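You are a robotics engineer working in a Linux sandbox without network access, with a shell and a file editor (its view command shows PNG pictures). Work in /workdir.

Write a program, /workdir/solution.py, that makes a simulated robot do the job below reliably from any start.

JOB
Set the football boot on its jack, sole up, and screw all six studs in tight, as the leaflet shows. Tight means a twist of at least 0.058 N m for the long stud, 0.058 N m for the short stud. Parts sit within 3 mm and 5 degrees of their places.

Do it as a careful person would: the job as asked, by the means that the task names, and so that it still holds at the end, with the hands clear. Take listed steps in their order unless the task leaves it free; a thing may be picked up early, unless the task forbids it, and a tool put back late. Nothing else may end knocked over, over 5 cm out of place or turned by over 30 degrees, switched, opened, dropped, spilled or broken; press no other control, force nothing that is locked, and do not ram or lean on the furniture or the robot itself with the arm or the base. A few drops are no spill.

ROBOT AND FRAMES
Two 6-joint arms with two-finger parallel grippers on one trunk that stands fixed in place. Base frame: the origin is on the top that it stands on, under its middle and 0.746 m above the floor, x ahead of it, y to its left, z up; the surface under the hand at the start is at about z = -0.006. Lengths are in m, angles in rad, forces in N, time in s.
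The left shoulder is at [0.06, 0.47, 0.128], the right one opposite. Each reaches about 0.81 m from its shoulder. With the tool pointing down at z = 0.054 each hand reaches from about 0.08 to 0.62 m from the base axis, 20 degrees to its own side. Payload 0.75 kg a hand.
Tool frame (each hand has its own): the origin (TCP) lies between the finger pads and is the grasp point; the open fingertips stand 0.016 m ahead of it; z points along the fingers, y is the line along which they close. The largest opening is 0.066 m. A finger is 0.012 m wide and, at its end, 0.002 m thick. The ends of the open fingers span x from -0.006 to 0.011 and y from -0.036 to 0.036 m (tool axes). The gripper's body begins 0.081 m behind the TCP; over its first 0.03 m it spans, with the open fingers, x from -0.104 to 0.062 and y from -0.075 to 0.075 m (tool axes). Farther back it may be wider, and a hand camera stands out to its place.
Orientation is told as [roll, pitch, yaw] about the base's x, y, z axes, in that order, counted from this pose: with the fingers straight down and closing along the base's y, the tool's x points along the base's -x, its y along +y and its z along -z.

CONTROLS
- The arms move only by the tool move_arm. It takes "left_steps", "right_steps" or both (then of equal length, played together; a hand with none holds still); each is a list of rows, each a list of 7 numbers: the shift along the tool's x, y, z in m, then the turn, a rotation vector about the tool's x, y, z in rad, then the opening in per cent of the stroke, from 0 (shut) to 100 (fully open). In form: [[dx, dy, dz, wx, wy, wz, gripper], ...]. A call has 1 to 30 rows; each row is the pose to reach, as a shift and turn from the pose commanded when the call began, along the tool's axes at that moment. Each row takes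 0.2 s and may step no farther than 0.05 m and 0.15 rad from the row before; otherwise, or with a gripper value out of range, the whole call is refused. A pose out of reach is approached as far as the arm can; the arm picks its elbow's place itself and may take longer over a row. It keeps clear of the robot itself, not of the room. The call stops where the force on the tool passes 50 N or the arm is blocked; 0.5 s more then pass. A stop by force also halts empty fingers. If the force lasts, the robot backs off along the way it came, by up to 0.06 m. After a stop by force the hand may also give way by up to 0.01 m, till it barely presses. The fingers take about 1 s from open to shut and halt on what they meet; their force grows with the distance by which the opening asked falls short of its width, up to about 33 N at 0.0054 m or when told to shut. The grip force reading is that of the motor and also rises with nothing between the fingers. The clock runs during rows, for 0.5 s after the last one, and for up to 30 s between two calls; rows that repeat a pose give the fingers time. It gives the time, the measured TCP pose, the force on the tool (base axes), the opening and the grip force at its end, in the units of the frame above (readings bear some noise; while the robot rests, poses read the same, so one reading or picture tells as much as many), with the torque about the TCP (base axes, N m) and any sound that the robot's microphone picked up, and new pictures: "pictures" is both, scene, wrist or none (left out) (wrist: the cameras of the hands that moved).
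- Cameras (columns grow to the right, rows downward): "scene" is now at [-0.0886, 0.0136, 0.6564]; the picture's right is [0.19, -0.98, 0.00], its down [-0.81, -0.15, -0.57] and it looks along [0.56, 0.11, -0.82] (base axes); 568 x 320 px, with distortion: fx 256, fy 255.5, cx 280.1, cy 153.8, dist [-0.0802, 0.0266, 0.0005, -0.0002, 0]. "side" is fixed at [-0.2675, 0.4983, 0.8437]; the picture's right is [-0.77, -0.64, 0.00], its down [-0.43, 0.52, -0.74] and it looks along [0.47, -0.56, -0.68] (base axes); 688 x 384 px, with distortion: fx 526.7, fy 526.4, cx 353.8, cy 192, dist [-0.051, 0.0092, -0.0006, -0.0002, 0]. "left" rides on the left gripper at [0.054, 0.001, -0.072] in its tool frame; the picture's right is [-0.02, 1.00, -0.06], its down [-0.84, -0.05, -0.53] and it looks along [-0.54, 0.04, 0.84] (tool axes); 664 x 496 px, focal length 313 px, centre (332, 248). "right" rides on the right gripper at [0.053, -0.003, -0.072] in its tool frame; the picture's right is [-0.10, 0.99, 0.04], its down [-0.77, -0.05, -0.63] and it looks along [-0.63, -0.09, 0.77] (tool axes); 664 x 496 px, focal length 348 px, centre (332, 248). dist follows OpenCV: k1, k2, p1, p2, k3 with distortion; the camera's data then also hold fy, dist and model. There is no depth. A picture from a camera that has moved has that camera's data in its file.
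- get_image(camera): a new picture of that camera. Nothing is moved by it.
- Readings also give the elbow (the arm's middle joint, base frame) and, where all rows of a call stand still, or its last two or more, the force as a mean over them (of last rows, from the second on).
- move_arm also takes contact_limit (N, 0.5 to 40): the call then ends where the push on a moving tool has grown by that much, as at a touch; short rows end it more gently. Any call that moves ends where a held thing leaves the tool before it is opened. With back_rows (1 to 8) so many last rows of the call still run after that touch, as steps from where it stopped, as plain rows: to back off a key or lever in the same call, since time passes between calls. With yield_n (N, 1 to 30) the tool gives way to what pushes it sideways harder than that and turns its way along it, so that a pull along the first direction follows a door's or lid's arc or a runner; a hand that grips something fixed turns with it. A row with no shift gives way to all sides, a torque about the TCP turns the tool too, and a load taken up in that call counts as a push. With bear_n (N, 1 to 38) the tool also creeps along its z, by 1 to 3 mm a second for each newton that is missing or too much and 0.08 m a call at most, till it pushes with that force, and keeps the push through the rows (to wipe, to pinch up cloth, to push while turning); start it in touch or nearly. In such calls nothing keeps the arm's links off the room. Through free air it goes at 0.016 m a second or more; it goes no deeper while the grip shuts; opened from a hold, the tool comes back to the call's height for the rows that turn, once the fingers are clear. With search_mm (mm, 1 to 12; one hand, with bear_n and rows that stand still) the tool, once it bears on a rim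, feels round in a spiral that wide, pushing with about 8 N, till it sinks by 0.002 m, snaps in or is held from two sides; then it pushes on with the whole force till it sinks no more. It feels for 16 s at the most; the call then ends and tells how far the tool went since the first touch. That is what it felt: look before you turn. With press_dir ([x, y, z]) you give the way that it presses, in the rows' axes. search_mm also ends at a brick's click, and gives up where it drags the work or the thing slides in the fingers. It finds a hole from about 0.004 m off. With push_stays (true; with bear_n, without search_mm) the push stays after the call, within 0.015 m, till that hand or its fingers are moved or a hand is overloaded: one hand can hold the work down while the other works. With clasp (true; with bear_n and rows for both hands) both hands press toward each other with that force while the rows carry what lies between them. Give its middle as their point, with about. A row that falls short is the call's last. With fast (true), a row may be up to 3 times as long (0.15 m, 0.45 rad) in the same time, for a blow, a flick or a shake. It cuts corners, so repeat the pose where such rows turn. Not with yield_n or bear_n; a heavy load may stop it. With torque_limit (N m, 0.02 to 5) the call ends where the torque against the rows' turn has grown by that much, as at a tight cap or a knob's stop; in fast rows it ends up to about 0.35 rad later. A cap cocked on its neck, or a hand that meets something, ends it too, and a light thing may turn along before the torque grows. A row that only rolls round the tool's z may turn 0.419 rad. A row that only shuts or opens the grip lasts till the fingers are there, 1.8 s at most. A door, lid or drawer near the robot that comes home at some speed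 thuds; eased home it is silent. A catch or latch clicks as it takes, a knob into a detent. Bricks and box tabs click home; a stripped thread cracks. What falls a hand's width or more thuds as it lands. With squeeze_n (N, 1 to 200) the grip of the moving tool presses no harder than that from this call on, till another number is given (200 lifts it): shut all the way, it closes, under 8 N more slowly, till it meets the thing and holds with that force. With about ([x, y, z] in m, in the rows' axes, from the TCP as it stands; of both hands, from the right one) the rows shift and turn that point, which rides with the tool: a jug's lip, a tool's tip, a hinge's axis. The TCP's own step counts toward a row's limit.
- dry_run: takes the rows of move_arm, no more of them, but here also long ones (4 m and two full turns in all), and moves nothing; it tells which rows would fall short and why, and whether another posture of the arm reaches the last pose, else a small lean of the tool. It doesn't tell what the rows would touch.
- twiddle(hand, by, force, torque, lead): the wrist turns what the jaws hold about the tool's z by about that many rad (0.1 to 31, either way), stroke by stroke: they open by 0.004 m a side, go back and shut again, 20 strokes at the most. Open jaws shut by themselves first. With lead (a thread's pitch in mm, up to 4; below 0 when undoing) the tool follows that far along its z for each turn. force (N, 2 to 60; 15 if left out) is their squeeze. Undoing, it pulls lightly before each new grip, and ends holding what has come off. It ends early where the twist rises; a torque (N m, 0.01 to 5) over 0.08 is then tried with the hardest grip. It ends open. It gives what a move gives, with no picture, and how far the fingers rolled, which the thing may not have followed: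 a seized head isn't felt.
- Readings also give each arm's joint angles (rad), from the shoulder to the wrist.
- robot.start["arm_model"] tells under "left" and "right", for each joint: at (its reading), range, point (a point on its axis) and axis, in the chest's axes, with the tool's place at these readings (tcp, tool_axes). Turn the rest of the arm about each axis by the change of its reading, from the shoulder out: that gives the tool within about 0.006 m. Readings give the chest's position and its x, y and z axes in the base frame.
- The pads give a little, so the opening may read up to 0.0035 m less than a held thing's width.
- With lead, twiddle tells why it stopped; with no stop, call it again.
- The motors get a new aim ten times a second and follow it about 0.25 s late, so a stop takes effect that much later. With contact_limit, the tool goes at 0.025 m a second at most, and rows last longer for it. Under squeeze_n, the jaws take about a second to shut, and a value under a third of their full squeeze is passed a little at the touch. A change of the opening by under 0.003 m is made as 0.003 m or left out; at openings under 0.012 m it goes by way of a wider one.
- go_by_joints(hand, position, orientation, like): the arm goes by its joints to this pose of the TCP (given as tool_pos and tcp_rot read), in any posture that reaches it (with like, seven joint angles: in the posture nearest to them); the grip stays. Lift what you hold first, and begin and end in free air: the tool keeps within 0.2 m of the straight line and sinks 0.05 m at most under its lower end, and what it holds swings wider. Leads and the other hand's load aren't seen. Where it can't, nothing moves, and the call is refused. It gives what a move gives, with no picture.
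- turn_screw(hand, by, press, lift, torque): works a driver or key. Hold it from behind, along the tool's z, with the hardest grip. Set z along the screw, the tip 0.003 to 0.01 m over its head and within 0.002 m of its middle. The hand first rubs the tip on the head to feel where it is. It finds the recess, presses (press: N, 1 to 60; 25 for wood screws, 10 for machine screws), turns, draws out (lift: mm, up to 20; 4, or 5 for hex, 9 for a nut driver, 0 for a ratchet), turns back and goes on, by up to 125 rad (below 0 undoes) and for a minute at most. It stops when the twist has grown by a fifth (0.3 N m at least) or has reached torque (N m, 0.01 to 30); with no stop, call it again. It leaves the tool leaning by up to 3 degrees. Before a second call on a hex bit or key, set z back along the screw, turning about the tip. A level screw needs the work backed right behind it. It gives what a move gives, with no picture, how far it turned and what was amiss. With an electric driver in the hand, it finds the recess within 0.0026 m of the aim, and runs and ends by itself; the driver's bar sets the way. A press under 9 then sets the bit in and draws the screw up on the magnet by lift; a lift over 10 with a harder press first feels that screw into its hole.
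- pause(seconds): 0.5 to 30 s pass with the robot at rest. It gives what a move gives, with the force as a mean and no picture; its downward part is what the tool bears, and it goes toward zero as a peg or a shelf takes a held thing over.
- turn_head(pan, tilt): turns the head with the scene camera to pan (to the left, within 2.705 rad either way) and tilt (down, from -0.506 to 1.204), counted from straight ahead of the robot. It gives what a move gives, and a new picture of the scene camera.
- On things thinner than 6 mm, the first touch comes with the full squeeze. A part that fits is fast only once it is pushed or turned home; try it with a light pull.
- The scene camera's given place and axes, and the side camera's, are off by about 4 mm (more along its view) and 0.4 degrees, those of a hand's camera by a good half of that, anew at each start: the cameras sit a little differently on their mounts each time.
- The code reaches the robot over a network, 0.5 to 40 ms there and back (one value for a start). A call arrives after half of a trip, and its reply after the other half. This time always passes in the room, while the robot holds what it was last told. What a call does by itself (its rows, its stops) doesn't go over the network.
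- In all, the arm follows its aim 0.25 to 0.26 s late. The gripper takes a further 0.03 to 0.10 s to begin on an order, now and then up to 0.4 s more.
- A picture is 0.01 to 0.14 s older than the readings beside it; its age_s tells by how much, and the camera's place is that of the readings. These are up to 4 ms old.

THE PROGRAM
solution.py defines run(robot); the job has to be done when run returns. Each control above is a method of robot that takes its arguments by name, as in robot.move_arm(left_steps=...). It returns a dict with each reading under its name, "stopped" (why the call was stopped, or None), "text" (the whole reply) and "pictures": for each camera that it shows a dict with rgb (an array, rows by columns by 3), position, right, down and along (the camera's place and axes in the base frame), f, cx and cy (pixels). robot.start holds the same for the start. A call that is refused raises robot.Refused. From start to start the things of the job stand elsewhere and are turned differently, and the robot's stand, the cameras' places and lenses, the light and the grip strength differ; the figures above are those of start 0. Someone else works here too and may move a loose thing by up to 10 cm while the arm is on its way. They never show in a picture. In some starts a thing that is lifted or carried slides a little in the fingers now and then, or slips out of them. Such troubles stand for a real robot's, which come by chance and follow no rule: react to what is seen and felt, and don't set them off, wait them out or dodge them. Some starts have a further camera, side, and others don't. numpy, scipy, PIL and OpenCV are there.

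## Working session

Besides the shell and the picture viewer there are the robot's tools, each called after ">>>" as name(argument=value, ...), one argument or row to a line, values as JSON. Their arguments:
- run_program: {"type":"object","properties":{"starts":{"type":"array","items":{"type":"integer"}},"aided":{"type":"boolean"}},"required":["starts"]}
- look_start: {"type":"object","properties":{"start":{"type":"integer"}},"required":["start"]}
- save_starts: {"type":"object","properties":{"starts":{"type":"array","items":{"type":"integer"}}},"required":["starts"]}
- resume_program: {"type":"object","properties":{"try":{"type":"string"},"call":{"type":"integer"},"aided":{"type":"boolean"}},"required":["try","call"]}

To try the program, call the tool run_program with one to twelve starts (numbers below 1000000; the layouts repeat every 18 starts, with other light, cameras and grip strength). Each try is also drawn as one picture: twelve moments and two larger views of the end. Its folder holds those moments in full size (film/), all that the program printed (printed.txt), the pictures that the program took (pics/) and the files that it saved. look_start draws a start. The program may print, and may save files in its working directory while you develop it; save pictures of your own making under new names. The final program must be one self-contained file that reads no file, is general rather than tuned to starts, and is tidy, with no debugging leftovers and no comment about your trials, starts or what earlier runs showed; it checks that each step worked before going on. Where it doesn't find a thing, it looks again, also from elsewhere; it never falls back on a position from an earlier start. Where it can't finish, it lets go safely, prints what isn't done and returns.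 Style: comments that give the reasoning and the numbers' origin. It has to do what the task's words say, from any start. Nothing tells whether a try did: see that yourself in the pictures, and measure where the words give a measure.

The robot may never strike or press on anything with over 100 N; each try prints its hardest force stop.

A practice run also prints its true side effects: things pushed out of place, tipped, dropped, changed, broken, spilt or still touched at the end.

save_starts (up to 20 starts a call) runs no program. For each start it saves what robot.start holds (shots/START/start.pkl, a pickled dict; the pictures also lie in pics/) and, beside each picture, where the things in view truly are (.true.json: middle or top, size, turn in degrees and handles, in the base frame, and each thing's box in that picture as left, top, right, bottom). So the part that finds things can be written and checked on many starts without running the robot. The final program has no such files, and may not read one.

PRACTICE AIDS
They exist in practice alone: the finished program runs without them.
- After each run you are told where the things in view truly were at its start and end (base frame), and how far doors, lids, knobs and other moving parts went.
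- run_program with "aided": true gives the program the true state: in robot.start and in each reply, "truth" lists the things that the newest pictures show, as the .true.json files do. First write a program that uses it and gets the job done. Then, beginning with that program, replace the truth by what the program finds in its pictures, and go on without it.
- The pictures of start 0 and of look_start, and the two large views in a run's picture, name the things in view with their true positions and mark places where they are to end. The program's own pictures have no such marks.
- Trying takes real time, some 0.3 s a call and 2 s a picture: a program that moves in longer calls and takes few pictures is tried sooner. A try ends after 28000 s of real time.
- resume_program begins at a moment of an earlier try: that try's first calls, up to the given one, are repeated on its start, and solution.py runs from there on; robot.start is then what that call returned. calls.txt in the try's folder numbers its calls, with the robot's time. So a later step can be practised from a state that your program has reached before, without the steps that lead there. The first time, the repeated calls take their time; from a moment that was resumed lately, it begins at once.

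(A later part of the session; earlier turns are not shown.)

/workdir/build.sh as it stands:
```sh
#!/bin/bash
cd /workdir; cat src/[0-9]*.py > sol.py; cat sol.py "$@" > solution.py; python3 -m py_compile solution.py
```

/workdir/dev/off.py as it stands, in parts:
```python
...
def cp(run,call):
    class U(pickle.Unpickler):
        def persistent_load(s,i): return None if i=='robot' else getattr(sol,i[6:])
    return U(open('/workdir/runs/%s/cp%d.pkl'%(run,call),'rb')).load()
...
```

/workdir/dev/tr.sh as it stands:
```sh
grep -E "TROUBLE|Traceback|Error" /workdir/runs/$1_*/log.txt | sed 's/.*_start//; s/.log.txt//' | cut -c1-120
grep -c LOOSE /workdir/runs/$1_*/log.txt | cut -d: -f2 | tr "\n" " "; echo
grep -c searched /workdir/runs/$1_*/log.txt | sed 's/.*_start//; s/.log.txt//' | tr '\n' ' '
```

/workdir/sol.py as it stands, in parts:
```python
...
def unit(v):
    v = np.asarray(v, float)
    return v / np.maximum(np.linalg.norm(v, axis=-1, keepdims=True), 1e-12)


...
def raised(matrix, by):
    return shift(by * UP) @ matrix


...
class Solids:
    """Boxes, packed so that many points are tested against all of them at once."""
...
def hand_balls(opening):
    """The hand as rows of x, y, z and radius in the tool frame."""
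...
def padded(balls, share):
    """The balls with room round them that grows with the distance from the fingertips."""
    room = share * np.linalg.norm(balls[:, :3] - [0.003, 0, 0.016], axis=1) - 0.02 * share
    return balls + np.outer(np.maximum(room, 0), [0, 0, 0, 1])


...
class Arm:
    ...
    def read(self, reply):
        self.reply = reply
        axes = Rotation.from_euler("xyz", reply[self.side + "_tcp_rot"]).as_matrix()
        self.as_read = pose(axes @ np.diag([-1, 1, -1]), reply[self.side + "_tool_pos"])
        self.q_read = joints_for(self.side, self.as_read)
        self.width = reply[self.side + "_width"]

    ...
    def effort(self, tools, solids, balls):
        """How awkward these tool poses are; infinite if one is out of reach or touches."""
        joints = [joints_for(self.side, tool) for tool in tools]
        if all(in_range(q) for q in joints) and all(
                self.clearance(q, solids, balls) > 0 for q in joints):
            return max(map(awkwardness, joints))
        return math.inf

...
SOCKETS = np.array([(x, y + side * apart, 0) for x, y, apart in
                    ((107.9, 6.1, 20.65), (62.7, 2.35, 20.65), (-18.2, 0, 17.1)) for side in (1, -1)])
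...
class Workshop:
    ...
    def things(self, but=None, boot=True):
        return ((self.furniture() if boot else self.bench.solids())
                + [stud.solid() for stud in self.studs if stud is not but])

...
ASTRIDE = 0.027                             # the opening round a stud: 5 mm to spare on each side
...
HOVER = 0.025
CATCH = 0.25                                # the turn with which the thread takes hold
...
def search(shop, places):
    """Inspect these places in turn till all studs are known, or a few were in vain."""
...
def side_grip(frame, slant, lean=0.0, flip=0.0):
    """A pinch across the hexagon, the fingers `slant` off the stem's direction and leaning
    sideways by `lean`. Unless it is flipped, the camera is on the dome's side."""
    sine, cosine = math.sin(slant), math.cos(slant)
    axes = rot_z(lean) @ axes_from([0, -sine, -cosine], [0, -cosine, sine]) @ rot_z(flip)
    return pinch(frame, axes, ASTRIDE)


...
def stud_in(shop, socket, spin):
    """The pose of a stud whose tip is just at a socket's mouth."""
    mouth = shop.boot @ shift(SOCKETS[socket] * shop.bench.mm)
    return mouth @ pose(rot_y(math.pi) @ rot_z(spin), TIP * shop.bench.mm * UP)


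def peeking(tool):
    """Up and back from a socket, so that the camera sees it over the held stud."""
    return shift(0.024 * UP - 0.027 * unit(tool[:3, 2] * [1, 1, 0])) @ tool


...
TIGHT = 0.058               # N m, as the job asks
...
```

```bash
cd /workdir/dev && cat > t86.py <<'E'
from off import *
import glob,re
def mk(weight):
  def best_spin(shop, arm, socket, grip, solids, room=0.12):
    balls, choices = padded(hand_balls(ASTRIDE), room), []
    outward = unit(shop.boot[:3, :3] @ (SOCKETS[socket] - SOCKETS.mean(0)))
    for spin in np.radians(np.arange(0, 360, 12)):
        tool, turned = (stud_in(shop, socket, spin - by) @ grip for by in (0, CATCH))
        cost=arm.effort([tool, turned, raised(tool, HOVER), peeking(tool)], solids, balls)
        choices.append((cost+weight*max(0,outward@tool[:3,2]),spin,cost,outward@unit(tool[:3,2]*[1,1,0])))
    return min(choices)
  return best_spin
for d in sorted(glob.glob('/workdir/runs/060_*'))[:6]:
    m=re.search(r'checkpoint (\d+) next stud',open(d+'/log.txt').read()); w=cp(d.split('/')[-1],int(m[1]))
    s=w.studs[0]; g=side_grip(s.frame,.96); so=Solids(w.things(but=s))
    for wt in (0,.5):
        print(d[-3:],wt,' | '.join(' '.join('%.2f/%.1f'%mk(wt)(w,a,k,g,so)[2:] for k in range(6)) for a in w.arms))
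E
python3 t86.py
```

```text
210 0 0.06/0.0 0.06/0.7 0.06/1.0 0.06/-0.2 0.05/-0.4 0.05/0.5 | 0.05/0.0 0.05/0.7 0.06/0.2 0.05/1.0 0.39/0.7 0.06/0.5
210 0.5 0.06/0.0 0.08/0.5 0.27/-0.4 0.06/-0.2 0.05/-0.4 0.06/-0.9 | 0.05/-0.2 0.05/-0.9 0.07/-0.0 0.05/-0.9 0.43/0.4 0.09/0.3
211 0 inf/-0.4 0.06/0.3 0.52/1.0 0.06/0.8 0.05/-0.7 0.05/-1.0 | 0.06/0.2 0.05/0.3 0.06/0.6 0.05/0.9 0.06/0.6 0.06/0.6
211 0.5 inf/-0.4 0.06/0.3 0.75/-0.6 0.06/0.2 0.05/-0.7 0.05/-1.0 | 0.06/-0.0 0.05/-0.7 0.08/-1.0 0.05/-1.0 0.14/0.0 0.09/0.1
212 0 0.11/0.9 0.06/0.3 0.05/1.0 0.06/0.8 0.05/-0.6 0.05/-0.9 | 0.05/-0.0 0.05/0.3 0.05/0.6 0.05/0.9 0.06/0.7 0.06/0.6
212 0.5 0.11/0.9 0.06/0.3 0.32/-0.6 0.06/-0.0 0.05/-0.6 0.05/-0.9 | 0.05/-0.0 0.06/-0.7 0.08/0.2 0.06/-1.0 0.06/0.7 0.08/0.3
213 0 0.06/0.9 0.06/0.5 0.05/1.0 0.05/-0.4 0.05/-0.4 0.05/-0.8 | 0.06/-0.4 0.05/0.5 0.06/0.2 0.06/-0.9 0.92/0.6 0.07/0.6
213 0.5 0.24/0.2 0.07/0.3 0.29/-0.4 0.05/-0.4 0.05/-0.4 0.05/-0.8 | 0.06/-0.4 0.06/-0.9 0.07/-0.0 0.06/-0.9 0.92/0.6 0.09/0.5
214 0 0.05/-0.6 0.05/0.5 0.05/1.0 0.05/-0.2 0.05/-0.6 0.05/-0.9 | 0.05/-0.4 0.06/-1.0 0.06/-0.0 0.07/-0.9 0.12/0.4 0.16/0.8
214 0.5 0.05/-0.6 0.06/0.1 0.06/-0.9 0.05/-0.2 0.05/-0.6 0.05/-0.9 | 0.05/-0.4 0.06/-1.0 0.06/-0.0 0.07/-0.9 0.12/0.4 0.16/0.8
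215 0 0.09/0.9 0.06/0.3 0.05/1.0 0.06/-0.0 0.05/-0.6 0.05/-1.0 | 0.06/-0.0 0.05/0.3 0.06/0.6 0.05/-1.0 0.06/0.7 0.06/0.5
215 0.5 0.09/0.9 0.07/0.1 0.05/1.0 0.06/-0.0 0.05/-0.6 0.05/-1.0 | 0.06/-0.0 0.05/-0.7 0.08/0.2 0.05/-1.0 0.06/0.7 0.10/0.3
```

```bash
cd /workdir && python3 - <<'E'
p='src/84_fetch.py'; s=open(p).read()
def sub(a,b):
    global s
    assert s.count(a)==1,a
    s=s.replace(a,b)
sub("""    for spin in np.radians(np.arange(0, 360, 12)):
        tool, turned = (stud_in(shop, socket, spin - by) @ grip for by in (0, CATCH))
        choices.append((arm.effort([tool, turned, raised(tool, HOVER), peeking(tool)], solids, balls),
                        spin))
""","""    # Fingers that point out over the sole's edge hide nearly all of it from the camera.
    outward = unit(shop.boot[:3, :3] @ (SOCKETS[socket] - SOCKETS.mean(0)))
    for spin in np.radians(np.arange(0, 360, 12)):
        tool, turned = (stud_in(shop, socket, spin - by) @ grip for by in (0, CATCH))
        cost = arm.effort([tool, turned, raised(tool, HOVER), peeking(tool)], solids, balls)
        choices.append((cost + 0.3 * max(0, outward @ tool[:3, 2]), spin))
""")
open(p,'w').write(s)
E
./build.sh dev/dbg.py
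```

```text
(no output)
```

>>> run_program(
  starts=[222,223,224,225,226,227,228,229,230,231,232,233],
)

```text
start 222: the program ran to its end; ended at 1463 s after 912 calls; force stops 0; side effects: none; picture: runs/063_start222/film.png
truly, at the start (base frame, m): football boot middle [0.233, 0.288, 0.029], turned -157.0 degrees; long stud middle [0.306, -0.076, -0.002], turned -85.0 degrees; long stud middle [0.189, 0.12, -0.002], turned 96.0 degrees; short stud middle [0.417, -0.075, -0.002], turned 46.0 degrees; short stud middle [0.151, -0.025, -0.002], turned 93.0 degrees; short stud middle [0.314, 0.14, -0.001], turned 173.0 degrees; short stud middle [0.291, 0.024, 0.007], turned 60.0 degrees
truly, at the end (base frame, m): football boot middle [0.274, 0.044, 0.058], turned -96.0 degrees; long stud middle [0.269, 0.106, 0.102], turned -12.0 degrees; long stud middle [0.301, 0.103, 0.102], turned 160.0 degrees; short stud middle [0.248, -0.011, 0.1], turned 107.0 degrees; short stud middle [0.286, -0.015, 0.1], turned 127.0 degrees; short stud middle [0.256, 0.031, 0.1], turned -78.0 degrees; short stud middle [0.294, 0.027, 0.1], turned 168.0 degrees
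Done: the boot sits on its jack and all six studs are tight.

start 223: the program ran to its end; ended at 1656 s after 1050 calls; force stops 0; side effects: none; picture: runs/063_start223/film.png
truly, at the start (base frame, m): football boot middle [0.287, 0.248, 0.032], turned -110.0 degrees; long stud middle [0.265, -0.012, 0.001], turned -67.0 degrees; long stud middle [0.237, 0.04, 0.001], turned 105.0 degrees; short stud middle [0.224, -0.047, 0.001], turned -122.0 degrees; short stud middle [0.47, -0.179, 0.001], turned 62.0 degrees; short stud middle [0.286, 0.102, 0.01], turned 49.0 degrees; short stud middle [0.483, -0.114, 0.001], turned -61.0 degrees; leaflet middle [0.612, 0.173, 0.126], turned -80.0 degrees
truly, at the end (base frame, m): football boot middle [0.318, 0.059, 0.061], turned -83.0 degrees; long stud middle [0.299, 0.117, 0.105], turned 4.0 degrees; long stud middle [0.331, 0.121, 0.105], turned -135.0 degrees; short stud middle [0.302, 0.042, 0.102], turned -77.0 degrees; short stud middle [0.304, -0.001, 0.102], turned -107.0 degrees; short stud middle [0.342, 0.004, 0.102], turned 73.0 degrees; short stud middle [0.341, 0.046, 0.103], turned 29.0 degrees
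Done: the boot sits on its jack and all six studs are tight.

start 224: the program ran to its end; ended at 1465 s after 871 calls; force stops 0; side effects: none; picture: runs/063_start224/film.png
truly, at the start (base frame, m): football boot middle [0.276, 0.222, 0.037], turned -154.0 degrees; long stud middle [0.194, -0.173, 0.005], turned 167.0 degrees; long stud middle [0.287, -0.052, 0.015], turned -51.0 degrees; short stud middle [0.308, -0.163, 0.005], turned 40.0 degrees; short stud middle [0.368, -0.078, 0.005], turned 149.0 degrees; short stud middle [0.229, 0.08, 0.005], turned 148.0 degrees; short stud middle [0.291, -0.323, 0.005], turned 81.0 degrees; leaflet middle [0.532, -0.184, 0.131], turned -98.0 degrees
truly, at the end (base frame, m): football boot middle [0.29, -0.025, 0.066], turned -98.0 degrees; long stud middle [0.319, 0.033, 0.111], turned 31.0 degrees; long stud middle [0.287, 0.038, 0.111], turned 133.0 degrees; short stud middle [0.261, -0.08, 0.108], turned 117.0 degrees; short stud middle [0.27, -0.038, 0.109], turned 108.0 degrees; short stud middle [0.309, -0.043, 0.109], turned 38.0 degrees; short stud middle [0.3, -0.085, 0.108], turned -98.0 degrees; leaflet middle [0.532, -0.184, 0.131], turned -98.0 degrees
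Done: the boot sits on its jack and all six studs are tight.

start 225: the program ran to its end; ended at 1504 s after 972 calls; force stops 0; side effects: none; picture: runs/063_start225/film.png
truly, at the start (base frame, m): football boot middle [0.226, 0.215, 0.039], turned -118.0 degrees; long stud middle [0.277, -0.036, 0.016], turned 35.0 degrees; long stud middle [0.282, -0.301, 0.006], turned 55.0 degrees; short stud middle [0.344, -0.071, 0.016], turned 7.0 degrees; short stud middle [0.315, -0.12, 0.006], turned -107.0 degrees; short stud middle [0.247, 0.047, 0.016], turned 64.0 degrees; short stud middle [0.234, -0.223, 0.006], turned 134.0 degrees
truly, at the end (base frame, m): football boot middle [0.274, -0.023, 0.069], turned -78.0 degrees; long stud middle [0.248, 0.036, 0.115], turned -161.0 degrees; long stud middle [0.281, 0.044, 0.115], turned 101.0 degrees; short stud middle [0.305, -0.077, 0.112], turned 110.0 degrees; short stud middle [0.265, -0.086, 0.112], turned 124.0 degrees; short stud middle [0.299, -0.033, 0.113], turned -115.0 degrees; short stud middle [0.259, -0.042, 0.113], turned -35.0 degrees
Done: the boot sits on its jack and all six studs are tight.

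start 226: the program ran to its end; ended at 1388 s after 851 calls; force stops 0; side effects: none; picture: runs/063_start226/film.png
truly, at the start (base frame, m): football boot middle [0.219, 0.255, 0.033], turned -104.0 degrees; long stud middle [0.378, -0.231, 0.001], turned 82.0 degrees; long stud middle [0.285, -0.225, 0.001], turned 105.0 degrees; short stud middle [0.405, 0.096, 0.001], turned -136.0 degrees; short stud middle [0.398, -0.055, 0.001], turned -13.0 degrees; short stud middle [0.281, 0.055, 0.01], turned -9.0 degrees; short stud middle [0.207, -0.093, 0.001], turned -161.0 degrees; leaflet middle [0.581, 0.027, 0.126], turned -90.0 degrees
truly, at the end (base frame, m): football boot middle [0.282, 0.037, 0.064], turned -91.0 degrees; long stud middle [0.271, 0.101, 0.11], turned 163.0 degrees; long stud middle [0.305, 0.1, 0.11], turned 174.0 degrees; short stud middle [0.305, 0.02, 0.108], turned -9.0 degrees; short stud middle [0.3, -0.024, 0.108], turned 124.0 degrees; short stud middle [0.264, 0.021, 0.108], turned 175.0 degrees; short stud middle [0.259, -0.024, 0.108], turned 85.0 degrees
Done: the boot sits on its jack and all six studs are tight.

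start 227: the program ran to its end; ended at 1356 s after 827 calls; force stops 0; side effects: none; picture: runs/063_start227/film.png
truly, at the start (base frame, m): football boot middle [0.359, 0.169, 0.03], turned 176.0 degrees; long stud middle [0.336, -0.126, -0.001], turned 157.0 degrees; long stud middle [0.253, -0.013, 0.008], turned 175.0 degrees; short stud middle [0.357, -0.234, -0.001], turned 121.0 degrees; short stud middle [0.155, 0.024, -0.001], turned 52.0 degrees; short stud middle [0.247, -0.091, 0.008], turned -151.0 degrees; short stud middle [0.106, -0.209, -0.001], turned -177.0 degrees; leaflet middle [0.522, -0.101, 0.124], turned -100.0 degrees
truly, at the end (base frame, m): football boot middle [0.254, -0.022, 0.06], turned -100.0 degrees; long stud middle [0.285, 0.036, 0.105], turned 82.0 degrees; long stud middle [0.252, 0.041, 0.105], turned 154.0 degrees; short stud middle [0.224, -0.076, 0.102], turned 83.0 degrees; short stud middle [0.273, -0.04, 0.102], turned 165.0 degrees; short stud middle [0.234, -0.034, 0.102], turned -100.0 degrees; short stud middle [0.262, -0.083, 0.102], turned 47.0 degrees
Done: the boot sits on its jack and all six studs are tight.

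start 228: the program ran to its end; ended at 1381 s after 869 calls; force stops 0; side effects: none; picture: runs/063_start228/film.png
truly, at the start (base frame, m): football boot middle [0.208, 0.14, 0.034], turned -138.0 degrees; long stud middle [0.213, -0.08, 0.002], turned 7.0 degrees; long stud middle [0.369, -0.038, 0.002], turned 11.0 degrees; short stud middle [0.281, -0.045, 0.011], turned -5.0 degrees; short stud middle [0.27, 0.007, 0.011], turned 102.0 degrees; short stud middle [0.38, -0.176, 0.002], turned -93.0 degrees; short stud middle [0.188, -0.14, 0.002], turned -96.0 degrees; leaflet middle [0.529, 0.082, 0.127], turned -71.0 degrees
truly, at the end (base frame, m): football boot middle [0.264, -0.014, 0.064], turned -83.0 degrees; long stud middle [0.277, 0.051, 0.109], turned 160.0 degrees; long stud middle [0.244, 0.047, 0.11], turned 115.0 degrees; short stud middle [0.288, -0.027, 0.107], turned -17.0 degrees; short stud middle [0.25, -0.076, 0.107], turned 110.0 degrees; short stud middle [0.29, -0.071, 0.107], turned -113.0 degrees; short stud middle [0.248, -0.032, 0.107], turned 154.0 degrees
Done: the boot sits on its jack and all six studs are tight.

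start 229: the program ran to its end; ended at 1398 s after 840 calls; force stops 0; side effects: none; picture: runs/063_start229/film.png
truly, at the start (base frame, m): football boot middle [0.363, 0.158, 0.034], turned -167.0 degrees; long stud middle [0.28, 0.068, 0.002], turned -93.0 degrees; long stud middle [0.175, 0.052, 0.002], turned -126.0 degrees; short stud middle [0.333, -0.101, 0.002], turned 142.0 degrees; short stud middle [0.117, -0.195, 0.002], turned -161.0 degrees; short stud middle [0.396, -0.045, 0.002], turned -58.0 degrees; short stud middle [0.388, 0.037, 0.002], turned -30.0 degrees; leaflet middle [0.537, -0.117, 0.128], turned -99.0 degrees
truly, at the end (base frame, m): football boot middle [0.255, -0.033, 0.065], turned -105.0 degrees; long stud middle [0.259, 0.031, 0.11], turned 21.0 degrees; long stud middle [0.291, 0.022, 0.11], turned -93.0 degrees; short stud middle [0.218, -0.084, 0.107], turned -178.0 degrees; short stud middle [0.257, -0.095, 0.108], turned -35.0 degrees; short stud middle [0.272, -0.054, 0.108], turned -79.0 degrees; short stud middle [0.233, -0.043, 0.108], turned 152.0 degrees
Done: the boot sits on its jack and all six studs are tight.

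start 230: the program ran to its end; ended at 1433 s after 873 calls; force stops 0; side effects: none; picture: runs/063_start230/film.png
truly, at the start (base frame, m): football boot middle [0.236, 0.244, 0.035], turned 175.0 degrees; long stud middle [0.315, -0.022, 0.003], turned 5.0 degrees; long stud middle [0.193, -0.117, 0.003], turned 5.0 degrees; short stud middle [0.254, -0.109, 0.003], turned -33.0 degrees; short stud middle [0.373, -0.168, 0.003], turned -127.0 degrees; short stud middle [0.172, -0.019, 0.003], turned -163.0 degrees; short stud middle [0.261, 0.101, 0.003], turned 82.0 degrees; leaflet middle [0.524, -0.055, 0.128], turned -95.0 degrees
truly, at the end (base frame, m): football boot middle [0.238, -0.001, 0.066], turned -97.0 degrees; long stud middle [0.234, 0.065, 0.113], turned 41.0 degrees; long stud middle [0.267, 0.061, 0.113], turned 130.0 degrees; short stud middle [0.209, -0.058, 0.11], turned 112.0 degrees; short stud middle [0.218, -0.014, 0.11], turned 162.0 degrees; short stud middle [0.259, -0.019, 0.11], turned 135.0 degrees; short stud middle [0.25, -0.063, 0.11], turned -16.0 degrees
Done: the boot sits on its jack and all six studs are tight.

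start 231: the program ran to its end; ended at 1373 s after 845 calls; force stops 0; side effects: none; picture: runs/063_start231/film.png
truly, at the start (base frame, m): football boot middle [0.155, 0.234, 0.038], turned -175.0 degrees; long stud middle [0.184, -0.168, 0.006], turned -51.0 degrees; long stud middle [0.414, -0.069, 0.006], turned 37.0 degrees; short stud middle [0.228, -0.29, 0.006], turned 100.0 degrees; short stud middle [0.269, 0.0, 0.016], turned -180.0 degrees; short stud middle [0.336, 0.09, 0.006], turned -157.0 degrees; short stud middle [0.221, -0.112, 0.006], turned 48.0 degrees; leaflet middle [0.532, 0.055, 0.131], turned -84.0 degrees
truly, at the end (base frame, m): football boot middle [0.247, 0.025, 0.069], turned -83.0 degrees; long stud middle [0.227, 0.086, 0.115], turned 94.0 degrees; long stud middle [0.26, 0.091, 0.115], turned 169.0 degrees; short stud middle [0.274, -0.033, 0.112], turned -142.0 degrees; short stud middle [0.231, 0.007, 0.113], turned 67.0 degrees; short stud middle [0.271, 0.012, 0.113], turned -40.0 degrees; short stud middle [0.233, -0.038, 0.112], turned -139.0 degrees
Done: the boot sits on its jack and all six studs are tight.

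start 232: the program ran to its end; ended at 1253 s after 780 calls; force stops 0; side effects: none; picture: runs/063_start232/film.png
truly, at the start (base frame, m): football boot middle [0.265, 0.266, 0.036], turned -132.0 degrees; long stud middle [0.223, 0.044, 0.005], turned -34.0 degrees; long stud middle [0.171, -0.087, 0.005], turned 53.0 degrees; short stud middle [0.434, -0.137, 0.005], turned -119.0 degrees; short stud middle [0.276, 0.085, 0.014], turned 164.0 degrees; short stud middle [0.421, 0.127, 0.005], turned -69.0 degrees; short stud middle [0.33, -0.224, 0.005], turned 38.0 degrees; leaflet middle [0.605, 0.098, 0.13], turned -87.0 degrees
truly, at the end (base frame, m): football boot middle [0.291, 0.079, 0.066], turned -88.0 degrees; long stud middle [0.309, 0.142, 0.111], turned -21.0 degrees; long stud middle [0.276, 0.141, 0.111], turned 30.0 degrees; short stud middle [0.312, 0.021, 0.108], turned -108.0 degrees; short stud middle [0.313, 0.065, 0.109], turned 2.0 degrees; short stud middle [0.274, 0.063, 0.109], turned 155.0 degrees; short stud middle [0.272, 0.02, 0.108], turned 134.0 degrees
Done: the boot sits on its jack and all six studs are tight.

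start 233: the program ran to its end; ended at 1356 s after 868 calls; force stops 0; side effects: none; picture: runs/063_start233/film.png
truly, at the start (base frame, m): football boot middle [0.173, 0.209, 0.033], turned -134.0 degrees; long stud middle [0.094, -0.102, 0.001], turned 89.0 degrees; long stud middle [0.127, -0.245, 0.001], turned -179.0 degrees; short stud middle [0.372, 0.034, 0.001], turned 112.0 degrees; short stud middle [0.091, -0.159, 0.001], turned -101.0 degrees; short stud middle [0.163, 0.009, 0.001], turned 109.0 degrees; short stud middle [0.161, -0.268, 0.001], turned -127.0 degrees
truly, at the end (base frame, m): football boot middle [0.242, 0.015, 0.064], turned -100.0 degrees; long stud middle [0.274, 0.075, 0.11], turned -39.0 degrees; long stud middle [0.241, 0.08, 0.11], turned -14.0 degrees; short stud middle [0.211, -0.041, 0.108], turned 114.0 degrees; short stud middle [0.251, -0.048, 0.108], turned 90.0 degrees; short stud middle [0.262, -0.004, 0.108], turned -173.0 degrees; short stud middle [0.222, 0.003, 0.108], turned -40.0 degrees
Done: the boot sits on its jack and all six studs are tight.
```

```bash
cd /workdir && cat >> dev/tr.sh <<'E'
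echo; for d in /workdir/runs/$1_*; do echo -n "${d##*start} "; grep TIGHT $d/log.txt | awk '{printf "%.2f ", $NF}'; echo; done
E
bash dev/tr.sh 063
```

```text
225: 691  914 TROUBLE the fingers have no hold on the standing stud
225: 943 1223 TROUBLE the fingers have no hold on the standing stud
226: 444  630 TROUBLE a short stud no longer lies as it was seen
228: 843 1135 TROUBLE the fingers have no hold on the standing stud
229: 493  700 TROUBLE a short stud no longer lies as it was seen
1 3 0 1 1 0 1 0 0 1 0 0 
222:2 223:1 224:1 225:2 226:1 227:1 228:1 229:1 230:1 231:1 232:2 233:1 
222 5.58 5.61 5.61 5.62 5.60 5.60 
223 6.70 6.65 6.64 6.69 6.67 6.63 
224 6.11 6.12 6.14 6.11 6.14 6.12 
225 6.55 6.54 6.55 6.64 6.57 6.64 
226 5.14 5.17 5.15 5.13 5.19 5.16 
227 4.67 4.68 4.68 4.67 4.68 4.68 
228 5.16 5.18 5.17 5.18 5.18 5.26 
229 6.08 6.07 6.05 6.05 6.04 6.04 
230 6.19 6.18 6.18 6.19 6.18 6.19 
231 5.26 5.28 5.27 5.22 5.30 5.30 
232 5.16 5.15 5.16 5.15 5.13 5.14 
233 6.60 6.61 6.58 6.62 6.61 6.62 
```

```bash
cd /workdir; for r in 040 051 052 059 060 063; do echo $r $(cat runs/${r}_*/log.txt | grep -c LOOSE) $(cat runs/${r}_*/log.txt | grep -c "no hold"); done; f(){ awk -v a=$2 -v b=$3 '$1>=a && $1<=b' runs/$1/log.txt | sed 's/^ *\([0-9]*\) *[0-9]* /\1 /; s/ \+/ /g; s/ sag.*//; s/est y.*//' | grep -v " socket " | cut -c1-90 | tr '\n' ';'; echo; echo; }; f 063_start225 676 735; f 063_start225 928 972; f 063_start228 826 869
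```

```text
040 4 0
051 7 3
052 4 0
059 7 0
060 3 0
063 8 3
679 regrip [1.94 1.37 2. ] w13.6 g18 F[-0.7 -0.6 0. ] T[-0.06 0.08 0.04];680 step 0 13.6 0.10;681 step 0 13.6 0.12;682 step 0 13.6 0.12;683 step 0 13.6 0.13;684 step 0 13.6 0.16;685 step 0 13.8 0.33;686 step 1 13.8 0.32;687 step 1 13.8 0.19;688 step 1 12.9 0.14;691 TROUBLE the fingers have no hold on the standing stud;691 checkpoint 691 started;696 standing 76 0.679 0.559 [ 0.04 -0.02 5.05] gap -0.339 -0.030 ;703 regrip [-0.42 0.26 0.23] w13.6 g19 F[3.2 5.7 0.5] T[-0.14 0.03 -0.06];704 step 0 14.0 0.43;707 readings 0.292 0.238 0.092 6.637;714 standing 78 0.674 0.568 [ 0.05 -0.38 5.09] gap -0.302 -0.034 ;714 TIGHT short 3 6.637;714 checkpoint 714 next stud;714 plan left 4 slant 55.000;718 pick 80 left long 1.151 [ 0.13 0.18 -0.14] [ -2.91 -3.85 -16.08] 1.149 ;721 gripped [ 0.89 -0.37 -0.2 ] 0.015;725 in hand 81 0.442 0.464 [0.05 0.64 3.54] ;725 so 0.442 0.429 [ 0.04 0.29 -0.01] [ 0. -0. -0.2];729 down [ 0.02 -0.07 -0.12] [0.36 0.18 3.27] w15.2 g33 F[ 0. 4.1 10.2] T[0.29 0.11 0.06];731 in hand 82 0.446 0.444 [ 0.18 -0.52 0.5 ] ;731 so 0.446 0.450 [ 0.17 -0.54 0.01] [-0. -0. 0.15];731 caught? [-0.36 -0.56 1.54] [ 0.09 -0.64 -1.55] [-0.33 -0.26 -0.91] w15.2 g33 F[-5.8 9.;732 push 4.000 0.050 [ 0.11 -0.1 -0.11] w15.2 g33 F[-7.4 14. 1.5] T[-0.33 -0.06 -0.08];735 checkpoint 735 started;

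932 regrip [-0.74 -0.86 1. ] w13.6 g18 F[-0.4 1.3 1.5] T[-0.11 0.08 -0.02];933 step 0 13.6 0.21;934 step 1 13.6 0.17;935 step 0 13.8 0.34;936 step 1 13.6 0.30;937 step 1 13.8 0.29;938 step 1 14.0 0.31;939 step 1 13.8 0.28;940 step 1 13.1 0.14;943 TROUBLE the fingers have no hold on the standing stud;943 checkpoint 943 started;949 standing 92 0.439 0.435 [0.01 0.74 5.28] gap -0.108 0.014 ;956 regrip [ 0.27 -0.87 2.27] w13.6 g17 F[-1.1 3.8 0.4] T[0.01 0.06 0. ];957 step 0 14.0 0.36;958 step 1 14.3 0.34;961 readings 0.197 0.058 0.122 6.645;968 standing 94 0.434 0.466 [0.05 0.5 5.65] gap 0.261 -0.007 ;968 TIGHT long 5 6.645;971 seated 96 0.759 [ 0.06 -0.51 0.33] [0. 0. 0.03];

826 step 0 13.5 0.14;827 step 0 13.5 0.10;828 step 0 13.5 0.09;829 step 0 13.5 0.08;830 step 0 13.5 0.04;831 step 0 13.5 0.06;832 step 0 13.5 0.13;833 step 0 13.5 0.12;834 step 0 13.5 0.09;835 step 0 13.5 0.10;836 step 0 13.5 0.16;837 step 0 13.9 0.28;838 step 1 14.1 0.23;843 TROUBLE the fingers have no hold on the standing stud;843 checkpoint 843 started;848 standing 82 0.372 0.412 [-0.17 0.46 5.92] gap 0.570 0.002 ;853 regrip [ 0.21 0.67 -1.02] w13.5 g20 F[-2.8 5.4 0.6] T[-0.25 -0.04 -0.12];854 step 0 13.5 0.14;855 step 0 14.1 0.32;858 readings 0.190 0.058 0.108 5.262;865 standing 84 0.490 0.339 [-0.28 -0.13 6.36] gap 1.006 -0.057 ;865 TIGHT long 4 5.262;867 seated 86 0.639 [-0. -0.08 -0.63] [0. 0. 0.03];
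```

```bash
cd /workdir && python3 dev/final.py && cp solution.py dev/clean_064.py
```

```text
lines 2673 longest 109 False []
```

>>> run_program(
  starts=[234,235,236,237,238,239,240,241,242,243,244,245],
)

```text
start 234: the program ran to its end; ended at 1449 s after 897 calls; force stops 0; side effects: none; picture: runs/064_start234/film.png
truly, at the start (base frame, m): football boot middle [0.278, 0.18, 0.034], turned -162.0 degrees; long stud middle [0.246, -0.271, 0.002], turned -180.0 degrees; long stud middle [0.353, -0.266, 0.002], turned 103.0 degrees; short stud middle [0.303, 0.022, 0.011], turned 146.0 degrees; short stud middle [0.208, -0.091, 0.002], turned 4.0 degrees; short stud middle [0.258, -0.304, 0.002], turned -148.0 degrees; short stud middle [0.328, -0.309, 0.002], turned -128.0 degrees; leaflet middle [0.494, -0.037, 0.127], turned -77.0 degrees
truly, at the end (base frame, m): football boot middle [0.263, -0.015, 0.065], turned -78.0 degrees; long stud middle [0.27, 0.052, 0.112], turned -55.0 degrees; long stud middle [0.237, 0.045, 0.112], turned -19.0 degrees; short stud middle [0.289, -0.026, 0.109], turned -162.0 degrees; short stud middle [0.255, -0.079, 0.109], turned 102.0 degrees; short stud middle [0.248, -0.034, 0.109], turned -50.0 degrees; short stud middle [0.295, -0.07, 0.109], turned 80.0 degrees
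Done: the boot sits on its jack and all six studs are tight.

start 235: the program ran to its end; ended at 1304 s after 820 calls; force stops 0; side effects: none; picture: runs/064_start235/film.png
truly, at the start (base frame, m): football boot middle [0.365, 0.205, 0.028], turned 166.0 degrees; long stud middle [0.23, -0.145, -0.003], turned 159.0 degrees; long stud middle [0.444, 0.109, -0.003], turned 175.0 degrees; short stud middle [0.306, 0.016, 0.007], turned 74.0 degrees; short stud middle [0.21, -0.217, -0.003], turned 19.0 degrees; short stud middle [0.223, -0.004, -0.003], turned -59.0 degrees; short stud middle [0.475, 0.043, -0.003], turned 160.0 degrees; leaflet middle [0.605, 0.038, 0.123], turned -91.0 degrees
truly, at the end (base frame, m): football boot middle [0.327, 0.041, 0.058], turned -92.0 degrees; long stud middle [0.318, 0.102, 0.102], turned 177.0 degrees; long stud middle [0.35, 0.101, 0.101], turned 65.0 degrees; short stud middle [0.349, 0.025, 0.099], turned 32.0 degrees; short stud middle [0.305, -0.016, 0.099], turned 176.0 degrees; short stud middle [0.344, -0.017, 0.099], turned -75.0 degrees; short stud middle [0.31, 0.027, 0.099], turned -163.0 degrees
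Done: the boot sits on its jack and all six studs are tight.

start 236: the program ran to its end; ended at 1423 s after 889 calls; force stops 0; side effects: none; picture: runs/064_start236/film.png
truly, at the start (base frame, m): football boot middle [0.244, 0.239, 0.035], turned 150.0 degrees; long stud middle [0.143, 0.042, 0.003], turned 59.0 degrees; long stud middle [0.261, -0.28, 0.003], turned 76.0 degrees; short stud middle [0.107, -0.066, 0.003], turned -162.0 degrees; short stud middle [0.322, -0.028, 0.003], turned 168.0 degrees; short stud middle [0.294, -0.166, 0.003], turned 3.0 degrees; short stud middle [0.144, -0.25, 0.003], turned 143.0 degrees; leaflet middle [0.486, -0.096, 0.128], turned -107.0 degrees
truly, at the end (base frame, m): football boot middle [0.246, 0.004, 0.065], turned -105.0 degrees; long stud middle [0.249, 0.067, 0.11], turned -129.0 degrees; long stud middle [0.282, 0.059, 0.11], turned -164.0 degrees; short stud middle [0.225, -0.006, 0.107], turned 143.0 degrees; short stud middle [0.21, -0.048, 0.107], turned -3.0 degrees; short stud middle [0.263, -0.017, 0.108], turned 15.0 degrees; short stud middle [0.249, -0.058, 0.107], turned -26.0 degrees
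Done: the boot sits on its jack and all six studs are tight.

start 237: the program ran to its end; ended at 1332 s after 818 calls; force stops 0; side effects: none; picture: runs/064_start237/film.png
truly, at the start (base frame, m): football boot middle [0.241, 0.068, 0.035], turned -172.0 degrees; long stud middle [0.208, -0.017, 0.004], turned 18.0 degrees; long stud middle [0.294, -0.23, 0.004], turned 125.0 degrees; short stud middle [0.348, -0.079, 0.004], turned -94.0 degrees; short stud middle [0.35, -0.211, 0.004], turned -153.0 degrees; short stud middle [0.343, -0.126, 0.004], turned -113.0 degrees; short stud middle [0.125, -0.242, 0.004], turned 139.0 degrees; leaflet middle [0.551, -0.174, 0.129], turned -99.0 degrees
truly, at the end (base frame, m): football boot middle [0.262, -0.094, 0.065], turned -106.0 degrees; long stud middle [0.299, -0.04, 0.11], turned 55.0 degrees; long stud middle [0.267, -0.031, 0.11], turned -119.0 degrees; short stud middle [0.226, -0.145, 0.107], turned -56.0 degrees; short stud middle [0.241, -0.104, 0.107], turned -99.0 degrees; short stud middle [0.279, -0.115, 0.108], turned 161.0 degrees; short stud middle [0.264, -0.156, 0.107], turned 89.0 degrees; leaflet middle [0.551, -0.174, 0.129], turned -99.0 degrees
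Done: the boot sits on its jack and all six studs are tight.

start 238: the program ran to its end; ended at 1182 s after 780 calls; force stops 0; side effects: none; picture: runs/064_start238/film.png
truly, at the start (base frame, m): football boot middle [0.157, 0.244, 0.038], turned -111.0 degrees; long stud middle [0.297, 0.055, 0.004], turned 127.0 degrees; long stud middle [0.34, -0.04, 0.004], turned -82.0 degrees; short stud middle [0.153, 0.032, 0.004], turned 70.0 degrees; short stud middle [0.384, -0.156, 0.004], turned -48.0 degrees; short stud middle [0.298, 0.141, 0.004], turned -5.0 degrees; short stud middle [0.253, -0.081, 0.004], turned -77.0 degrees; leaflet middle [0.503, 0.044, 0.129], turned -76.0 degrees
truly, at the end (base frame, m): football boot middle [0.228, 0.026, 0.069], turned -83.0 degrees; long stud middle [0.206, 0.09, 0.116], turned 134.0 degrees; long stud middle [0.241, 0.094, 0.117], turned 46.0 degrees; short stud middle [0.252, 0.013, 0.114], turned 145.0 degrees; short stud middle [0.255, -0.032, 0.114], turned 38.0 degrees; short stud middle [0.211, 0.008, 0.114], turned -115.0 degrees; short stud middle [0.213, -0.038, 0.114], turned 94.0 degrees
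Done: the boot sits on its jack and all six studs are tight.

start 239: the program ran to its end; ended at 1392 s after 864 calls; force stops 0; side effects: none; picture: runs/064_start239/film.png
truly, at the start (base frame, m): football boot middle [0.266, 0.287, 0.04], turned -173.0 degrees; long stud middle [0.381, 0.026, 0.007], turned 169.0 degrees; long stud middle [0.19, 0.123, 0.017], turned 19.0 degrees; short stud middle [0.126, -0.032, 0.007], turned 146.0 degrees; short stud middle [0.265, 0.103, 0.017], turned 157.0 degrees; short stud middle [0.16, -0.157, 0.007], turned -97.0 degrees; short stud middle [0.208, 0.093, 0.017], turned -9.0 degrees
truly, at the end (base frame, m): football boot middle [0.221, 0.074, 0.072], turned -83.0 degrees; long stud middle [0.234, 0.142, 0.119], turned 113.0 degrees; long stud middle [0.2, 0.137, 0.119], turned 124.0 degrees; short stud middle [0.207, 0.01, 0.116], turned 37.0 degrees; short stud middle [0.205, 0.056, 0.117], turned -127.0 degrees; short stud middle [0.248, 0.015, 0.116], turned -14.0 degrees; short stud middle [0.246, 0.061, 0.117], turned 123.0 degrees
Done: the boot sits on its jack and all six studs are tight.

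start 240: the program ran to its end; ended at 1377 s after 865 calls; force stops 0; side effects: none; picture: runs/064_start240/film.png
truly, at the start (base frame, m): football boot middle [0.233, 0.288, 0.029], turned -157.0 degrees; long stud middle [0.306, -0.076, -0.002], turned -85.0 degrees; long stud middle [0.189, 0.121, -0.002], turned 96.0 degrees; short stud middle [0.417, -0.074, -0.002], turned 46.0 degrees; short stud middle [0.151, -0.025, -0.002], turned 93.0 degrees; short stud middle [0.316, 0.139, -0.001], turned 170.0 degrees; short stud middle [0.291, 0.024, 0.007], turned 60.0 degrees; leaflet middle [0.576, -0.009, 0.124], turned -94.0 degrees
truly, at the end (base frame, m): football boot middle [0.274, 0.045, 0.058], turned -96.0 degrees; long stud middle [0.269, 0.106, 0.102], turned -15.0 degrees; long stud middle [0.301, 0.103, 0.102], turned 178.0 degrees; short stud middle [0.285, -0.015, 0.1], turned 94.0 degrees; short stud middle [0.247, -0.01, 0.1], turned -9.0 degrees; short stud middle [0.294, 0.027, 0.1], turned -173.0 degrees; short stud middle [0.255, 0.032, 0.1], turned -50.0 degrees
Done: the boot sits on its jack and all six studs are tight.

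start 241: the program ran to its end; ended at 1355 s after 857 calls; force stops 0; side effects: none; picture: runs/064_start241/film.png
truly, at the start (base frame, m): football boot middle [0.287, 0.248, 0.032], turned -110.0 degrees; long stud middle [0.265, -0.012, 0.001], turned -67.0 degrees; long stud middle [0.237, 0.04, 0.001], turned 105.0 degrees; short stud middle [0.224, -0.047, 0.001], turned -122.0 degrees; short stud middle [0.47, -0.179, 0.001], turned 62.0 degrees; short stud middle [0.286, 0.102, 0.01], turned 49.0 degrees; short stud middle [0.483, -0.114, 0.001], turned -61.0 degrees; leaflet middle [0.612, 0.174, 0.126], turned -80.0 degrees
truly, at the end (base frame, m): football boot middle [0.318, 0.059, 0.061], turned -84.0 degrees; long stud middle [0.299, 0.118, 0.105], turned -28.0 degrees; long stud middle [0.331, 0.121, 0.105], turned -146.0 degrees; short stud middle [0.302, 0.042, 0.103], turned -39.0 degrees; short stud middle [0.304, -0.001, 0.102], turned -31.0 degrees; short stud middle [0.341, 0.046, 0.103], turned 147.0 degrees; short stud middle [0.342, 0.004, 0.102], turned 74.0 degrees
Done: the boot sits on its jack and all six studs are tight.

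start 242: the program ran to its end; ended at 1487 s after 936 calls; force stops 0; side effects: none; picture: runs/064_start242/film.png
truly, at the start (base frame, m): football boot middle [0.276, 0.222, 0.037], turned -154.0 degrees; long stud middle [0.194, -0.173, 0.005], turned 167.0 degrees; long stud middle [0.287, -0.052, 0.015], turned -51.0 degrees; short stud middle [0.308, -0.163, 0.005], turned 40.0 degrees; short stud middle [0.368, -0.079, 0.005], turned 149.0 degrees; short stud middle [0.229, 0.08, 0.005], turned 148.0 degrees; short stud middle [0.291, -0.323, 0.005], turned 81.0 degrees; leaflet middle [0.532, -0.184, 0.131], turned -98.0 degrees
truly, at the end (base frame, m): football boot middle [0.29, -0.025, 0.066], turned -99.0 degrees; long stud middle [0.287, 0.037, 0.111], turned 106.0 degrees; long stud middle [0.319, 0.032, 0.111], turned -14.0 degrees; short stud middle [0.27, -0.038, 0.109], turned 138.0 degrees; short stud middle [0.261, -0.08, 0.108], turned 151.0 degrees; short stud middle [0.309, -0.044, 0.109], turned 3.0 degrees; short stud middle [0.299, -0.086, 0.108], turned -69.0 degrees; leaflet middle [0.532, -0.184, 0.131], turned -98.0 degrees
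Done: the boot sits on its jack and all six studs are tight.

start 243: the program ran to its end; ended at 1439 s after 932 calls; force stops 0; side effects: none; picture: runs/064_start243/film.png
truly, at the start (base frame, m): football boot middle [0.226, 0.215, 0.039], turned -118.0 degrees; long stud middle [0.277, -0.036, 0.016], turned 35.0 degrees; long stud middle [0.282, -0.301, 0.006], turned 55.0 degrees; short stud middle [0.344, -0.071, 0.016], turned 7.0 degrees; short stud middle [0.315, -0.12, 0.006], turned -107.0 degrees; short stud middle [0.247, 0.047, 0.016], turned 64.0 degrees; short stud middle [0.234, -0.223, 0.006], turned 134.0 degrees; leaflet middle [0.524, 0.059, 0.132], turned -60.0 degrees
truly, at the end (base frame, m): football boot middle [0.274, -0.023, 0.069], turned -77.0 degrees; long stud middle [0.247, 0.036, 0.115], turned -164.0 degrees; long stud middle [0.28, 0.044, 0.115], turned 102.0 degrees; short stud middle [0.265, -0.086, 0.112], turned 123.0 degrees; short stud middle [0.259, -0.042, 0.112], turned -48.0 degrees; short stud middle [0.299, -0.033, 0.113], turned -110.0 degrees; short stud middle [0.305, -0.077, 0.112], turned 134.0 degrees
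Done: the boot sits on its jack and all six studs are tight.

start 244: the program ran to its end; ended at 1290 s after 813 calls; force stops 1, the hardest at 50 N; side effects: none; picture: runs/064_start244/film.png
truly, at the start (base frame, m): football boot middle [0.219, 0.255, 0.033], turned -104.0 degrees; long stud middle [0.378, -0.231, 0.001], turned 82.0 degrees; long stud middle [0.285, -0.225, 0.001], turned 105.0 degrees; short stud middle [0.405, 0.096, 0.001], turned -136.0 degrees; short stud middle [0.398, -0.055, 0.001], turned -13.0 degrees; short stud middle [0.281, 0.055, 0.01], turned -9.0 degrees; short stud middle [0.207, -0.093, 0.001], turned -161.0 degrees; leaflet middle [0.581, 0.027, 0.126], turned -90.0 degrees
truly, at the end (base frame, m): football boot middle [0.282, 0.037, 0.064], turned -91.0 degrees; long stud middle [0.271, 0.101, 0.11], turned 178.0 degrees; long stud middle [0.305, 0.1, 0.11], turned -117.0 degrees; short stud middle [0.305, 0.02, 0.108], turned -13.0 degrees; short stud middle [0.3, -0.024, 0.108], turned -104.0 degrees; short stud middle [0.264, 0.021, 0.108], turned 141.0 degrees; short stud middle [0.259, -0.024, 0.108], turned 107.0 degrees
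Done: the boot sits on its jack and all six studs are tight.

start 245: the program ran to its end; ended at 1299 s after 805 calls; force stops 0; side effects: none; picture: runs/064_start245/film.png
truly, at the start (base frame, m): football boot middle [0.359, 0.169, 0.03], turned 176.0 degrees; long stud middle [0.336, -0.126, -0.001], turned 157.0 degrees; long stud middle [0.253, -0.013, 0.008], turned 175.0 degrees; short stud middle [0.357, -0.234, -0.001], turned 121.0 degrees; short stud middle [0.155, 0.024, -0.001], turned 52.0 degrees; short stud middle [0.247, -0.091, 0.008], turned -151.0 degrees; short stud middle [0.106, -0.209, -0.001], turned -177.0 degrees; leaflet middle [0.522, -0.101, 0.124], turned -100.0 degrees
truly, at the end (base frame, m): football boot middle [0.254, -0.022, 0.06], turned -99.0 degrees; long stud middle [0.284, 0.036, 0.105], turned 82.0 degrees; long stud middle [0.252, 0.041, 0.105], turned 160.0 degrees; short stud middle [0.263, -0.082, 0.102], turned 82.0 degrees; short stud middle [0.273, -0.04, 0.102], turned 159.0 degrees; short stud middle [0.224, -0.076, 0.102], turned -103.0 degrees; short stud middle [0.234, -0.034, 0.102], turned -35.0 degrees
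Done: the boot sits on its jack and all six studs are tight.
```

```bash
cd /workdir; ls runs/064_start244 runs/064_start244/film; ls runs/064_start244/pics | head -5; grep -v "s move_arm$\|s get_image$" runs/064_start244/calls.txt | head; cat runs/064_start244/printed.txt; cat runs/064_start244/pics/$(ls runs/064_start244/pics | grep json | tail -1) | head -c 600; df -h /workdir | tail -1
```

```text
runs/064_start244:
calls.txt
film
film.png
pics
printed.txt
solution.py

runs/064_start244/film:
00_0s.png
01_43s.png
02_102s.png
03_147s.png
04_213s.png
05_322s.png
06_447s.png
07_611s.png
08_835s.png
09_976s.png
10_1141s.png
11_1290s.png
000_left.json
000_left.png
000_right.json
000_right.png
000_scene.json
3 7.2 s turn_head
Done: the boot sits on its jack and all six studs are tight.
{"position": [0.302, 0.0131, 0.2695], "right": [-0.9962, 0.0568, 0.0665], "down": [0.074, 0.9528, 0.2945], "along": [-0.0466, 0.2983, -0.9534], "f": 327.0, "cx": 332.0, "cy": 248.0, "age_s": 0.103}/dev/vda        252G   20G   63G  24% /
```

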